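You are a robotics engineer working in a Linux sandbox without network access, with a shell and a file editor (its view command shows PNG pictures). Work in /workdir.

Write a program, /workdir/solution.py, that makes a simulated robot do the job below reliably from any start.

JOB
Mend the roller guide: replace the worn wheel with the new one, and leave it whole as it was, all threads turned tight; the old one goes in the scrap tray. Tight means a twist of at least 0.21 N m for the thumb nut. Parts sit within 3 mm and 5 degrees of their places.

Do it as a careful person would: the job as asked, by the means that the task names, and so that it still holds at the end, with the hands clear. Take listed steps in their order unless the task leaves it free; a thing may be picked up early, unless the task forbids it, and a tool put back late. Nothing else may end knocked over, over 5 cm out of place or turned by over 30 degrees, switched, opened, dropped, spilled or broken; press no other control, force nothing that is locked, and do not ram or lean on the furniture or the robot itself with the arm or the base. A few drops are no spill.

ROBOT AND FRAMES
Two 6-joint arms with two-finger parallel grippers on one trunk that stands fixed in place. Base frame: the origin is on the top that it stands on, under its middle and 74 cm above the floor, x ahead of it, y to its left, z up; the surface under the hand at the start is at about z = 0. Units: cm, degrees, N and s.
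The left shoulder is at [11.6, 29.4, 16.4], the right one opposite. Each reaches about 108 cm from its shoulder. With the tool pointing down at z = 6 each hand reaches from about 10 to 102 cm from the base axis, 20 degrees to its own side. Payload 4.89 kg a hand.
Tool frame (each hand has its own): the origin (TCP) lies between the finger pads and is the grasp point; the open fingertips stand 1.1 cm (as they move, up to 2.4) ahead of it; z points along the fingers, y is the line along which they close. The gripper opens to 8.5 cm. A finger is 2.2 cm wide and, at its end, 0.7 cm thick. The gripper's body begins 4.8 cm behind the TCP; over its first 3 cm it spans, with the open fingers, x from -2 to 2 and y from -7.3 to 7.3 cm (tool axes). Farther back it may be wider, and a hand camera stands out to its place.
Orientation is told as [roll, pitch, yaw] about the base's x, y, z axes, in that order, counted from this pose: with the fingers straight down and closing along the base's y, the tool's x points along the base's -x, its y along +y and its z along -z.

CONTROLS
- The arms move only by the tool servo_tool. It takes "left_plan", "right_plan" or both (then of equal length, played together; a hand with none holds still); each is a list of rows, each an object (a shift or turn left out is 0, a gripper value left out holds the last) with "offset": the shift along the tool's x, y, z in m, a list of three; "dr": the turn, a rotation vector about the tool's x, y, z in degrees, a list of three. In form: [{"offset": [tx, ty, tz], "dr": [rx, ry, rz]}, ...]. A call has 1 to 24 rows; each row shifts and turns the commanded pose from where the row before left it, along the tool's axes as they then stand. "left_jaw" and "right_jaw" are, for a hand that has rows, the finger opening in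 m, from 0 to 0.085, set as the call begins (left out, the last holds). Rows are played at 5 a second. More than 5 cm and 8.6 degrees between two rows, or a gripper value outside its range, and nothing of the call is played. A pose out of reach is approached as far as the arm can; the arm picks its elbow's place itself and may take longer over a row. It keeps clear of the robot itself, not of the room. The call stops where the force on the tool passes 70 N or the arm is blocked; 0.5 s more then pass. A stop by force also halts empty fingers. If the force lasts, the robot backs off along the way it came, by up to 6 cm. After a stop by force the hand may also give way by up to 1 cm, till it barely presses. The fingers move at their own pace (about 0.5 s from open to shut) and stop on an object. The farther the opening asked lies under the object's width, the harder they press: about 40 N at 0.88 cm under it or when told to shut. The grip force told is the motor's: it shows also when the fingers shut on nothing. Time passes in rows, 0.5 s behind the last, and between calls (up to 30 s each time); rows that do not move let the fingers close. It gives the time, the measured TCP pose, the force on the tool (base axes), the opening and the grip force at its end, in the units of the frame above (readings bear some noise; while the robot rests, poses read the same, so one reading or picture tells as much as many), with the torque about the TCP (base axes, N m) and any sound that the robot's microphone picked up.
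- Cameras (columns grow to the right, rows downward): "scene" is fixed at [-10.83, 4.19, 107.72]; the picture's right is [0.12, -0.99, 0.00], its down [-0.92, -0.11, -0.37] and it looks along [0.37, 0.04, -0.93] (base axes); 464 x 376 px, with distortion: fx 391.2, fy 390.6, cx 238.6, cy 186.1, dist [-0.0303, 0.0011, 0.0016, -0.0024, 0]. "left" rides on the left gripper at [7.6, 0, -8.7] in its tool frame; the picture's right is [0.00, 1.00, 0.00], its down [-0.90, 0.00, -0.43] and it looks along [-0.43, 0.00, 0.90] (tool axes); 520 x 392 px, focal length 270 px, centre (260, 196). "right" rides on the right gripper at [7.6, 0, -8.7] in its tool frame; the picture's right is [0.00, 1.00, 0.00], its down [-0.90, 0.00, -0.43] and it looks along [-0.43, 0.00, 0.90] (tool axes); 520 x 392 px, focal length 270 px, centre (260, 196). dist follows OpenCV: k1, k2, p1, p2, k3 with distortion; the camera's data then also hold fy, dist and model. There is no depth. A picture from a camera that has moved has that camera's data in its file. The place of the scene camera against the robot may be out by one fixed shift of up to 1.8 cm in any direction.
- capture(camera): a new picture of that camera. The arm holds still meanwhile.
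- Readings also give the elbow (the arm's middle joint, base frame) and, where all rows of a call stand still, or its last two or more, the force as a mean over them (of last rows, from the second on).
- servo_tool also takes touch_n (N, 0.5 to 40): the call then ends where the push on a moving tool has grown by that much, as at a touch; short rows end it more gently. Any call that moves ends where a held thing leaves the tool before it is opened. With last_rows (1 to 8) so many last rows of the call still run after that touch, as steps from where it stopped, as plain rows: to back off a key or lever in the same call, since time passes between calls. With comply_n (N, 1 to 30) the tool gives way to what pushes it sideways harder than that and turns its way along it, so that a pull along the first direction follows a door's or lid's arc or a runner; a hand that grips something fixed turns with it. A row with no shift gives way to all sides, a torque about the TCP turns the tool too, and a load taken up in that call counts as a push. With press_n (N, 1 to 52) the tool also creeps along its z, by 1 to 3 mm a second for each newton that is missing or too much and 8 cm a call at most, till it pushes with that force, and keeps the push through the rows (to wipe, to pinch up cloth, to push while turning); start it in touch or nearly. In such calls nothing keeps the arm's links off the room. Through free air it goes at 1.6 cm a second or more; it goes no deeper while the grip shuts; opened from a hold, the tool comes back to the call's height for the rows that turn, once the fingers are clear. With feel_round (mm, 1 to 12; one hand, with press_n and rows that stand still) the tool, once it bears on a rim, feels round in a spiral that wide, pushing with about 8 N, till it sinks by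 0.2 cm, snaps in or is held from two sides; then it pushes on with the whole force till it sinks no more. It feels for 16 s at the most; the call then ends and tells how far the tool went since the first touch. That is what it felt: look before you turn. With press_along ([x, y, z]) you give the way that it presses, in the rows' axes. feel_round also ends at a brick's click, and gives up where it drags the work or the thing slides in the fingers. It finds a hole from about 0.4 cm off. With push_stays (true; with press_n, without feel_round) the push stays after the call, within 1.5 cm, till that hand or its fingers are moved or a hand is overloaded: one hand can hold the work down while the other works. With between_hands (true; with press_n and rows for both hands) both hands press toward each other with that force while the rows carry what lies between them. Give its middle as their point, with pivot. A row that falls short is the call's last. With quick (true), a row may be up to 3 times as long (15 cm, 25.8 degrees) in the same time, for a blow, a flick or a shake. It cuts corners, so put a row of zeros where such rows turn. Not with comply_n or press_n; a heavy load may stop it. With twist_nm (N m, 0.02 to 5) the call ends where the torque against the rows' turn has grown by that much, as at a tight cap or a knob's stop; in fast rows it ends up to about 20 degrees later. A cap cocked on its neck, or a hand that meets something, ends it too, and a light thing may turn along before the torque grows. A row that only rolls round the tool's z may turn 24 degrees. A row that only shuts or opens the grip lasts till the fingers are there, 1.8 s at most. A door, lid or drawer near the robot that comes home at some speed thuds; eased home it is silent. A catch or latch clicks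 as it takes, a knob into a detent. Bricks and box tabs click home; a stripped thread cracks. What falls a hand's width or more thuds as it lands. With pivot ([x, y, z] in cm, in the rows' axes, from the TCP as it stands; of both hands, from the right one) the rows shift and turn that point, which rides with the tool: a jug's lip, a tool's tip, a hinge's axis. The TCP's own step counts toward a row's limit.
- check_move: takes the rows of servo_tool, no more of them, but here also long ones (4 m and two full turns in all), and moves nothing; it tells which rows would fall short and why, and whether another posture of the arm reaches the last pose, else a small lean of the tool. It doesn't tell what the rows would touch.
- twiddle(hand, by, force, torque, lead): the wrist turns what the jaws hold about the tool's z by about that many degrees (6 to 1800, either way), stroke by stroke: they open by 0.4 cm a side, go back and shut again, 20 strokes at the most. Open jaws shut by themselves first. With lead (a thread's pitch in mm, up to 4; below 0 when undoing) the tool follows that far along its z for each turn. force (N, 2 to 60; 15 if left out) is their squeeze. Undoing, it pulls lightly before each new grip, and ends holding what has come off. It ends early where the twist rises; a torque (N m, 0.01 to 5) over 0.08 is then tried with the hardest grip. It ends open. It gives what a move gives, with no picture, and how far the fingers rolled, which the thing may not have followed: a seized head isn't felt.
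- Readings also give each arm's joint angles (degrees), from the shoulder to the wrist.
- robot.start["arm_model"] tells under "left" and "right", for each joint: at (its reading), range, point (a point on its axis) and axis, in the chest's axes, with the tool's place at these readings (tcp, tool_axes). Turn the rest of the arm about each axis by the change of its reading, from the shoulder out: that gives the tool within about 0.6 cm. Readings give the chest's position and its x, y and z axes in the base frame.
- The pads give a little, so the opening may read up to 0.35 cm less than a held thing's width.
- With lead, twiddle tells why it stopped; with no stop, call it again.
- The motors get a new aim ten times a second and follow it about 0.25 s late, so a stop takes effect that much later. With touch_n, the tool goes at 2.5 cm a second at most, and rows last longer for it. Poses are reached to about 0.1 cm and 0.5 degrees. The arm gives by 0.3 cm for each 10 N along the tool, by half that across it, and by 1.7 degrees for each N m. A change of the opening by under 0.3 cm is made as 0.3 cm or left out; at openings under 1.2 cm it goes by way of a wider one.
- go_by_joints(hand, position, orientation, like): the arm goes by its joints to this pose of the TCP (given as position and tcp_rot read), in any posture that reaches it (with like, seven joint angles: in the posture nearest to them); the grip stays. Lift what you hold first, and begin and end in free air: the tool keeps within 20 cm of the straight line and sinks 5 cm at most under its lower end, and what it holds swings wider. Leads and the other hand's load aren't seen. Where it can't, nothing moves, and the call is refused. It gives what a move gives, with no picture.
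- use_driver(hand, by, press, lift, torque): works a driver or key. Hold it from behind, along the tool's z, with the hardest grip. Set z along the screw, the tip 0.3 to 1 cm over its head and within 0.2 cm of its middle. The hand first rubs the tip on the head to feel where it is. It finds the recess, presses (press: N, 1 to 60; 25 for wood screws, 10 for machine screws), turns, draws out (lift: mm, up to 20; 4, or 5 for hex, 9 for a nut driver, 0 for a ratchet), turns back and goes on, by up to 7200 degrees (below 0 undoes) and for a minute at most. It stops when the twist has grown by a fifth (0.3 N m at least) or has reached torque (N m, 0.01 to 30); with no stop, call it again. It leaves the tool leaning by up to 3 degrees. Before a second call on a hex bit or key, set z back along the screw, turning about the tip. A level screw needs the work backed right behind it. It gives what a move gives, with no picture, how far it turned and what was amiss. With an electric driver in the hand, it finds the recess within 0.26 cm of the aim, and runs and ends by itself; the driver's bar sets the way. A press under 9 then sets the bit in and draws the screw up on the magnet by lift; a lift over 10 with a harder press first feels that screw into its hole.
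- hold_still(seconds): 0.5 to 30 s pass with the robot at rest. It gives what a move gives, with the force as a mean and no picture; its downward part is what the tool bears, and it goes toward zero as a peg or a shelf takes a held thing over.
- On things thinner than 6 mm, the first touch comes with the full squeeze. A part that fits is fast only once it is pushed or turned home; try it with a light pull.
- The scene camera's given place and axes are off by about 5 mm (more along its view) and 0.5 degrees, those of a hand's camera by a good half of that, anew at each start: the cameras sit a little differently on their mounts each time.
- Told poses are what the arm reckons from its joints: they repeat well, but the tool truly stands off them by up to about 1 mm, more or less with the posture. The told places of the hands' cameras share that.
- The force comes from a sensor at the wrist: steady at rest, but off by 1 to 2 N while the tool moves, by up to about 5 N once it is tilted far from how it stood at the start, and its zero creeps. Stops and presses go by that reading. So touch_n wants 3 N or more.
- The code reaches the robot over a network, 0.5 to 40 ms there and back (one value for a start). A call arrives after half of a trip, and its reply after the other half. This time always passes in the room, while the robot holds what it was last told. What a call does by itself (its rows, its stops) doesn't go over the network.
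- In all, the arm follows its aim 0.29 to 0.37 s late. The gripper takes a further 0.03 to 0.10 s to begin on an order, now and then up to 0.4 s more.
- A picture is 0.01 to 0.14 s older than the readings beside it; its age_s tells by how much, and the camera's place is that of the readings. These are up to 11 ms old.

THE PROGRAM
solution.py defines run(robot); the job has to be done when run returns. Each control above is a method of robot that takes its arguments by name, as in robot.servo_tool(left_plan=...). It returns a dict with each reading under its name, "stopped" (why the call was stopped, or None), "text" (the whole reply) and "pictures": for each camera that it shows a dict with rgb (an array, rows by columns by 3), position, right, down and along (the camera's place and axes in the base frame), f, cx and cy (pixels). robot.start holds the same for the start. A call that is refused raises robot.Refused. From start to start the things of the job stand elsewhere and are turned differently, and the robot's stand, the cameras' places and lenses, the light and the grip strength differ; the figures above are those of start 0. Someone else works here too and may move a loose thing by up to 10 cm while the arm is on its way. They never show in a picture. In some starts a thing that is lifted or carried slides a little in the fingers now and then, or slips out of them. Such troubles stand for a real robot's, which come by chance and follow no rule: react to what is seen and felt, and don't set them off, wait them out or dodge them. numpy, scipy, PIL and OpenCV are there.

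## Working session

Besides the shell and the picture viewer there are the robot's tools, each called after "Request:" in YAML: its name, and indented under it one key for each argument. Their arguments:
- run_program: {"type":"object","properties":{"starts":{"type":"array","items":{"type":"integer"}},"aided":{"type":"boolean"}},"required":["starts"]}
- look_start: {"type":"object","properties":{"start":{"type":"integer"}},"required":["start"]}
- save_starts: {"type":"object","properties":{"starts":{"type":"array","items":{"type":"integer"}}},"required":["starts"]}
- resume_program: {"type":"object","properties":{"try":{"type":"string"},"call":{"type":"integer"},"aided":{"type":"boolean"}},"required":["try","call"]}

Start 0 reads:
time_s: 0.0
left_position: [56.29, 49.55, 28.13]
left_tcp_rot: [0.0, 0.0, 0.0]
left_contact_force: [0.0, 0.0, 0.0]
left_wrist_torque: [0.0, 0.0, 0.0]
left_gripper_width: 8.51
left_gripper_force: 0.1
left_joint angles: [-23.8, 0.5, 0.0, 99.1, 99.6, 90.0, -23.8]
left_elbow: [6.68, 41.5, 58.89]
right_position: [55.68, -6.57, 31.06]
right_tcp_rot: [0.0, 0.0, 0.0]
right_contact_force: [0.0, 0.0, 0.0]
right_wrist_torque: [0.0, 0.0, 0.0]
right_gripper_width: 8.51
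right_gripper_force: 0.1
right_joint angles: [22.8, 14.2, 0.0, 79.3, 93.5, 90.0, 22.8]
right_elbow: [15.31, -37.32, 57.58]
chest position: [0.0, 0.03, 16.42]
chest axes: [[1.0, 0.0, 0.0], [0.0, 1.0, 0.0], [0.0, 0.0, 1.0]]
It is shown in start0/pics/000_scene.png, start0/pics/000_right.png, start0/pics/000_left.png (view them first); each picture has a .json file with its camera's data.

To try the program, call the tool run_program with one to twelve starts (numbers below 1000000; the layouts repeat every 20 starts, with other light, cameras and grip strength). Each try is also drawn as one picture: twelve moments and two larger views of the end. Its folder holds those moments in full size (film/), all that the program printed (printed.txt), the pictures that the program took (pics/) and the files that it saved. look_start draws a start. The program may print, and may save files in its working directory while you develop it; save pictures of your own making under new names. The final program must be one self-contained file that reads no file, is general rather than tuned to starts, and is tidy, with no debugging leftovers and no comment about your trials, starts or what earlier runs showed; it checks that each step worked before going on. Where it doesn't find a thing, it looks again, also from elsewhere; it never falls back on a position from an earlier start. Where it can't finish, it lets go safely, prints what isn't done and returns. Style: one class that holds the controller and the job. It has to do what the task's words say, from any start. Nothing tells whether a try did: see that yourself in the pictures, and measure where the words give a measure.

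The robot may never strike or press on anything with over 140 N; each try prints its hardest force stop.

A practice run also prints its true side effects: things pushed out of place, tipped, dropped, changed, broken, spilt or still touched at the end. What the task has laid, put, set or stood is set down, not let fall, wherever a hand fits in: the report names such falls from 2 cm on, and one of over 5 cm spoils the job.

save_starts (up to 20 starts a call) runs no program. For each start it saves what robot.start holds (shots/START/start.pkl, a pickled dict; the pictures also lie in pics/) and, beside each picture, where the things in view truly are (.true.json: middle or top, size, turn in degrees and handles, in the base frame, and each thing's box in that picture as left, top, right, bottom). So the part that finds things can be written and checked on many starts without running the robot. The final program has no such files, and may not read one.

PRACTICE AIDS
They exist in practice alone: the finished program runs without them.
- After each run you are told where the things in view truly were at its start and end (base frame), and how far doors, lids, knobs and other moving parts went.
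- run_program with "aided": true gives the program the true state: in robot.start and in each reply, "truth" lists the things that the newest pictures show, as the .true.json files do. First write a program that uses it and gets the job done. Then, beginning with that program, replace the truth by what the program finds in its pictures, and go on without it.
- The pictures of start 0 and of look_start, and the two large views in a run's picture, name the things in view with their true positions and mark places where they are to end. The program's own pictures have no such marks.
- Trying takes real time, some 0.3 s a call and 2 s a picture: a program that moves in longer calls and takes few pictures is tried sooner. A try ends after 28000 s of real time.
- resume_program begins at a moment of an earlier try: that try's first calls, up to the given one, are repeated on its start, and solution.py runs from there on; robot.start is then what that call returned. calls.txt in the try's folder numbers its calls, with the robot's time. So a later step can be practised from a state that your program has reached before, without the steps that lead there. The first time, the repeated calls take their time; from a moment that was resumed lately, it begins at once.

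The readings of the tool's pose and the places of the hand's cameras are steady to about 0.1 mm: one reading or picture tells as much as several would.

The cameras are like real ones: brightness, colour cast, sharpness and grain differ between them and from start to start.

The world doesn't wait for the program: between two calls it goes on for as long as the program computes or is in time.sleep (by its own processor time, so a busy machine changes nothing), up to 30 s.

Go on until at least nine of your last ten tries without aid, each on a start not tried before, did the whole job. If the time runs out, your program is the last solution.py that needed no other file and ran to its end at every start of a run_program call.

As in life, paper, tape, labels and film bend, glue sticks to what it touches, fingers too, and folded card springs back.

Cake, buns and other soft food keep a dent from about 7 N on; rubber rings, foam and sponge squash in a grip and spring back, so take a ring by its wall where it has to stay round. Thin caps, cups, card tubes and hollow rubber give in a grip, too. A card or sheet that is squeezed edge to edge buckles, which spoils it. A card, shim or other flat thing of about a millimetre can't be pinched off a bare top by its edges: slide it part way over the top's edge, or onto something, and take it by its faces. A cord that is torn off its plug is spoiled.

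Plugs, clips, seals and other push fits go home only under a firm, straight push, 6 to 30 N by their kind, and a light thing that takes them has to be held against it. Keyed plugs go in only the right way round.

```bash
cd /workdir && ls -laR . | head -50 && cat start0/pics/*.json
```

```text
.:
total 16
drwxr-xr-x  4 agent agent 4096 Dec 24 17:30 .
drwxr-xr-x 22 root  root  4096 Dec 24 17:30 ..
drwxr-xr-x  2 agent agent 4096 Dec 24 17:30 pics
drwxr-xr-x  3 agent agent 4096 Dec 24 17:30 start0

./pics:
total 8
drwxr-xr-x 2 agent agent 4096 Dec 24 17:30 .
drwxr-xr-x 4 agent agent 4096 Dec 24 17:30 ..

./start0:
total 12
drwxr-xr-x 3 agent agent 4096 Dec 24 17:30 .
drwxr-xr-x 4 agent agent 4096 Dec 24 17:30 ..
drwxr-xr-x 2 agent agent 4096 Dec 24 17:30 pics

./start0/pics:
total 748
drwxr-xr-x 2 agent agent   4096 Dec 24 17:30 .
drwxr-xr-x 3 agent agent   4096 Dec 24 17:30 ..
-rw-r--r-- 1 agent agent    191 Jan  1  1970 000_left.json
-rw-r--r-- 1 agent agent 217627 Jan  1  1970 000_left.png
-rw-r--r-- 1 agent agent    193 Jan  1  1970 000_right.json
-rw-r--r-- 1 agent agent 282516 Jan  1  1970 000_right.png
-rw-r--r-- 1 agent agent    275 Jan  1  1970 000_scene.json
-rw-r--r-- 1 agent agent 238291 Jan  1  1970 000_scene.png
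{"position": [48.54, 49.51, 36.83], "right": [0.0002, 1.0, 0.0011], "down": [0.9024, -0.0006, 0.4309], "along": [0.4309, 0.0008, -0.9024], "f": 269.9, "cx": 260.0, "cy": 196.0, "age_s": 0.04}{"position": [48.02, -6.62, 39.73], "right": [-0.0002, 1.0, 0.0018], "down": [0.9026, -0.0006, 0.4306], "along": [0.4306, 0.0018, -0.9026], "f": 269.9, "cx": 260.0, "cy": 196.0, "age_s": 0.023}{"position": [-10.83, 4.19, 107.72], "right": [0.1168, -0.9932, 0.0], "down": [-0.9209, -0.1083, -0.3745], "along": [0.3719, 0.0437, -0.9272], "f": 391.2, "cx": 238.6, "cy": 186.1, "fy": 390.6, "dist": [-0.0303, 0.0011, 0.0016, -0.0024, 0], "model": "radial", "age_s": 0.025}
```

View /workdir/start0/pics/000_scene.png

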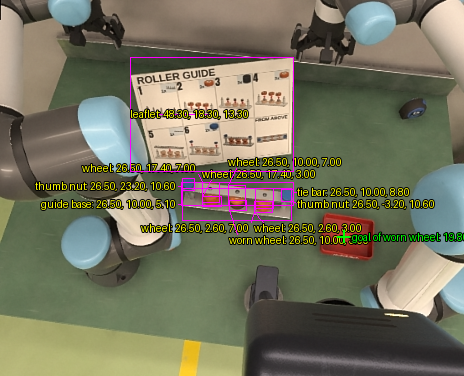

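View /workdir/start0/pics/000_right.png

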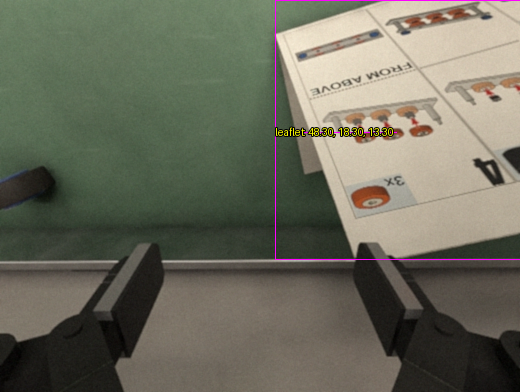

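View /workdir/start0/pics/000_left.png

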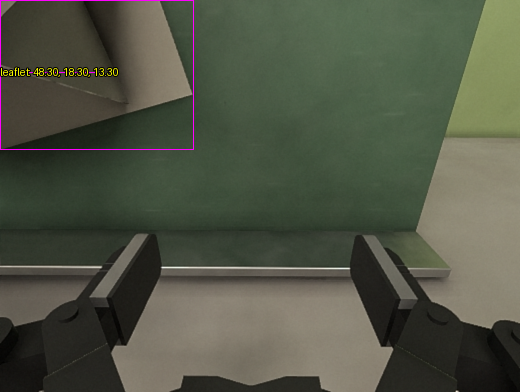

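Request:
save_starts:
  starts: [0,1,2,3,4,5,6,7,8,9,10,11,12,13,14,15,16,17,18,19]

```text
shots/0: start.pkl, pics/000_scene.true.json, pics/000_right.true.json, pics/000_left.true.json
shots/1: start.pkl, pics/000_scene.true.json, pics/000_right.true.json, pics/000_left.true.json
shots/2: start.pkl, pics/000_scene.true.json, pics/000_right.true.json, pics/000_left.true.json
shots/3: start.pkl, pics/000_scene.true.json, pics/000_right.true.json, pics/000_left.true.json
shots/4: start.pkl, pics/000_scene.true.json, pics/000_right.true.json, pics/000_left.true.json
shots/5: start.pkl, pics/000_scene.true.json, pics/000_right.true.json, pics/000_left.true.json
shots/6: start.pkl, pics/000_scene.true.json, pics/000_right.true.json, pics/000_left.true.json
shots/7: start.pkl, pics/000_scene.true.json, pics/000_right.true.json, pics/000_left.true.json
shots/8: start.pkl, pics/000_scene.true.json, pics/000_right.true.json, pics/000_left.true.json
shots/9: start.pkl, pics/000_scene.true.json, pics/000_right.true.json, pics/000_left.true.json
shots/10: start.pkl, pics/000_scene.true.json, pics/000_right.true.json, pics/000_left.true.json
shots/11: start.pkl, pics/000_scene.true.json, pics/000_right.true.json, pics/000_left.true.json
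shots/12: start.pkl, pics/000_scene.true.json, pics/000_right.true.json, pics/000_left.true.json
shots/13: start.pkl, pics/000_scene.true.json, pics/000_right.true.json, pics/000_left.true.json
shots/14: start.pkl, pics/000_scene.true.json, pics/000_right.true.json, pics/000_left.true.json
shots/15: start.pkl, pics/000_scene.true.json, pics/000_right.true.json, pics/000_left.true.json
shots/16: start.pkl, pics/000_scene.true.json, pics/000_right.true.json, pics/000_left.true.json
shots/17: start.pkl, pics/000_scene.true.json, pics/000_right.true.json, pics/000_left.true.json
shots/18: start.pkl, pics/000_scene.true.json, pics/000_right.true.json, pics/000_left.true.json
shots/19: start.pkl, pics/000_scene.true.json, pics/000_right.true.json, pics/000_left.true.json
```

```bash
cd /workdir && ls -R shots/0; cat shots/0/pics/000_scene.true.json; python3 -c "
import pickle
d=pickle.load(open('shots/0/start.pkl','rb'))
for k,v in d.items():
    if k=='pictures':
        for c,p in v.items(): print(c,{a:(b.shape if a=='rgb' else b) for a,b in p.items()})
    else: print(k,repr(v))
"; nproc; free -g; python3 -V; pip list 2>/dev/null
```

```text
shots/0:
pics
start.pkl

shots/0/pics:
000_left.json
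000_left.png
000_left.true.json
000_right.json
000_right.png
000_right.true.json
000_scene.json
000_scene.png
000_scene.true.json
{"time_s": 0.0, "things": [{"name": "wheel", "centre": [26.5, 17.4, 3.0], "size": [5.2, 5.2, 2.2], "yaw": -90.0, "tilt": 0, "foot_top_z": [1.9, 4.1], "box": [202, 196, 221, 206]}, {"name": "wheel", "centre": [26.5, 17.4, 7.0], "size": [5.2, 5.2, 2.2], "yaw": -90.0, "tilt": 0, "foot_top_z": [5.9, 8.1], "box": [202, 182, 219, 202]}, {"name": "wheel", "centre": [26.5, 10.0, 7.0], "size": [5.2, 5.2, 2.2], "yaw": -90.0, "tilt": 0, "foot_top_z": [5.9, 8.1], "box": [228, 185, 245, 205]}, {"name": "wheel", "centre": [26.5, 2.6, 3.0], "size": [5.2, 5.2, 2.2], "yaw": -90.0, "tilt": 0, "foot_top_z": [1.9, 4.1], "box": [254, 201, 272, 212]}, {"name": "wheel", "centre": [26.5, 2.6, 7.0], "size": [5.2, 5.2, 2.2], "yaw": -90.0, "tilt": 0, "foot_top_z": [5.9, 8.1], "box": [255, 188, 273, 208]}, {"name": "tie bar", "centre": [26.5, 10.0, 8.8], "size": [30.0, 2.8, 1.2], "yaw": -90.0, "tilt": 0, "foot_top_z": [8.2, 9.4], "box": [181, 182, 293, 205]}, {"name": "thumb nut", "centre": [26.5, 23.2, 10.6], "size": [3.1, 3.1, 2.4], "yaw": -90.0, "tilt": 0, "foot_top_z": [9.4, 11.8], "box": [182, 178, 194, 190]}, {"name": "thumb nut", "centre": [26.5, -3.2, 10.6], "size": [3.1, 3.1, 2.4], "yaw": -90.0, "tilt": 0, "foot_top_z": [9.4, 11.8], "box": [281, 189, 293, 201]}, {"name": "worn wheel", "centre": [26.5, 10.0, 3.0], "size": [5.2, 5.2, 2.2], "yaw": -90.0, "tilt": 0, "foot_top_z": [1.9, 4.1], "box": [229, 200, 246, 210]}, {"name": "scrap", "top": [19.8, -21.6, 0.4], "size": [13.4, 10.4], "yaw": -93.0}, {"name": "leaflet", "centre": [48.3, 18.3, 13.3], "size": [42.0, 19.3, 26.5], "yaw": -75.0, "tilt": 0, "foot_top_z": [0.0, 26.5], "box": [130, 57, 293, 171]}, {"name":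 "guide base", "centre": [26.5, 10.0, 5.1], "size": [31.0, 6.4, 10.2], "yaw": -90.0, "tilt": 0, "foot_top_z": [0.0, 10.2], "box": [182, 188, 291, 220]}]}stopped None
text 'time_s: 0.0\nleft_position: [56.29, 49.55, 28.13]\nleft_tcp_rot: [0.0, 0.0, 0.0]\nleft_contact_force: [0.0, 0.0, 0.0]\nleft_wrist_torque: [0.0, 0.0, 0.0]\nleft_gripper_width: 8.51\nleft_gripper_force: 0.1\nleft_joint angles: [-23.8, 0.5, 0.0, 99.1, 99.6, 90.0, -23.8]\nleft_elbow: [6.68, 41.5, 58.89]\nright_position: [55.68, -6.57, 31.06]\nright_tcp_rot: [0.0, 0.0, 0.0]\nright_contact_force: [0.0, 0.0, 0.0]\nright_wrist_torque: [0.0, 0.0, 0.0]\nright_gripper_width: 8.51\nright_gripper_force: 0.1\nright_joint angles: [22.8, 14.2, 0.0, 79.3, 93.5, 90.0, 22.8]\nright_elbow: [15.31, -37.32, 57.58]\nchest position: [0.0, 0.03, 16.42]\nchest axes: [[1.0, 0.0, 0.0], [0.0, 1.0, 0.0], [0.0, 0.0, 1.0]]'
time_s 0.0
left_position [56.29, 49.55, 28.13]
left_tcp_rot [0.0, 0.0, 0.0]
left_contact_force [0.0, 0.0, 0.0]
left_wrist_torque [0.0, 0.0, 0.0]
left_gripper_width 8.51
left_gripper_force 0.1
left_joint angles [-23.8, 0.5, 0.0, 99.1, 99.6, 90.0, -23.8]
left_elbow [6.68, 41.5, 58.89]
right_position [55.68, -6.57, 31.06]
right_tcp_rot [0.0, 0.0, 0.0]
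right_contact_force [0.0, 0.0, 0.0]
right_wrist_torque [0.0, 0.0, 0.0]
right_gripper_width 8.51
right_gripper_force 0.1
right_joint angles [22.8, 14.2, 0.0, 79.3, 93.5, 90.0, 22.8]
right_elbow [15.31, -37.32, 57.58]
chest position [0.0, 0.03, 16.42]
chest axes [[1.0, 0.0, 0.0], [0.0, 1.0, 0.0], [0.0, 0.0, 1.0]]
scene {'position': array([-10.83,   4.19, 107.72]), 'right': array([ 0.1168, -0.9932,  0.    ]), 'down': array([-0.9209, -0.1083, -0.3745]), 'along': array([ 0.3719,  0.0437, -0.9272]), 'f': 391.2, 'cx': 238.6, 'cy': 186.1, 'fy': 390.6, 'dist': array([-0.0303,  0.0011,  0.0016, -0.0024,  0.    ]), 'model': 'radial', 'age_s': 0.025, 'rgb': (376, 464, 3)}
right {'position': array([48.02, -6.62, 39.73]), 'right': array([-2.0e-04,  1.0e+00,  1.8e-03]), 'down': array([ 9.026e-01, -6.000e-04,  4.306e-01]), 'along': array([ 0.4306,  0.0018, -0.9026]), 'f': 269.9, 'cx': 260.0, 'cy': 196.0, 'age_s': 0.023, 'rgb': (392, 520, 3)}
left {'position': array([48.54, 49.51, 36.83]), 'right': array([2.0e-04, 1.0e+00, 1.1e-03]), 'down': array([ 9.024e-01, -6.000e-04,  4.309e-01]), 'along': array([ 4.309e-01,  8.000e-04, -9.024e-01]), 'f': 269.9, 'cx': 260.0, 'cy': 196.0, 'age_s': 0.04, 'rgb': (392, 520, 3)}
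arm_model {'left': {'at': [-23.84, 0.54, 0.0, 99.08, 99.61, 89.99, -23.84], 'range': [[-170.0, 170.0], [-95.0, 112.0], [0.0, 0.0], [2.0, 164.0], [-66.0, 273.0], [-170.0, 170.0], [-175.0, 175.0]], 'point': [[6.0, 42.0, 0.0], [11.58, 29.38, 0.0], [11.58, 29.38, 0.0], [6.65, 41.52, 42.5], [42.0, 57.14, 35.95], [47.14, 45.52, 35.95], [56.28, 49.56, 25.95]], 'axis': [[0.0, 0.0, -1.0], [-0.4041, 0.9147, 0.0], [0.0, 0.0, 0.0], [-0.4041, 0.9147, 0.0], [0.4041, -0.9147, 0.0], [0.9147, 0.4041, -0.0003], [0.0002, 0.0003, 1.0]], 'slides': [False, False, False, False, False, False, False], 'tcp': [56.28, 49.56, 11.74], 'tool_axes': [[-1.0, 0.0, 0.0002], [0.0, 1.0, -0.0003], [-0.0002, -0.0003, -1.0]]}, 'right': {'at': [22.8, 14.16, 0.0, 79.3, 93.47, 89.99, 22.78], 'range': [[-170.0, 170.0], [-95.0, 112.0], [0.0, 0.0], [2.0, 164.0], [-66.0, 273.0], [-170.0, 170.0], [-175.0, 175.0]], 'point': [[6.0, -42.0, 0.0], [0.65, -29.28, 0.0], [0.65, -29.28, 0.0], [15.31, -37.32, 41.21], [51.38, -22.16, 38.84], [46.46, -10.45, 38.84], [55.68, -6.58, 28.85]], 'axis': [[0.0, 0.0, 1.0], [-0.3876, 0.9218, 0.0], [0.0, 0.0, 0.0], [-0.3876, 0.9218, 0.0], [0.3876, -0.9218, 0.0], [-0.9218, -0.3876, -0.0002], [0.0001, 0.0002, -1.0]], 'slides': [False, False, False, False, False, False, False], 'tcp': [55.68, -6.57, 14.64], 'tool_axes': [[-1.0, -0.0003, -0.0001], [-0.0003, 1.0, 0.0002], [0.0001, 0.0002, -1.0]]}}
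2
               total        used        free      shared  buff/cache   available
Mem:               3           0           3           0           0           3
Swap:              0           0           0
Python 3.13.15
```

```bash
cd /workdir && mkdir -p dev && python3 -c "
from PIL import Image
import pickle
for g in range(2):
  W=Image.new('RGB',(464*4,376*3))
  for i in range(10):
    d=pickle.load(open(f'shots/{g*10+i}/start.pkl','rb'))
    W.paste(Image.fromarray(d['pictures']['scene']['rgb']),(464*(i%4),376*(i//4)))
  W.save(f'dev/all{g}.png')
d=pickle.load(open(f'shots/0/start.pkl','rb'))
Image.fromarray(d['pictures']['scene']['rgb']).resize((464*3,376*3),Image.LANCZOS).save('dev/s0.png')
"
```

```text
(no output)
```

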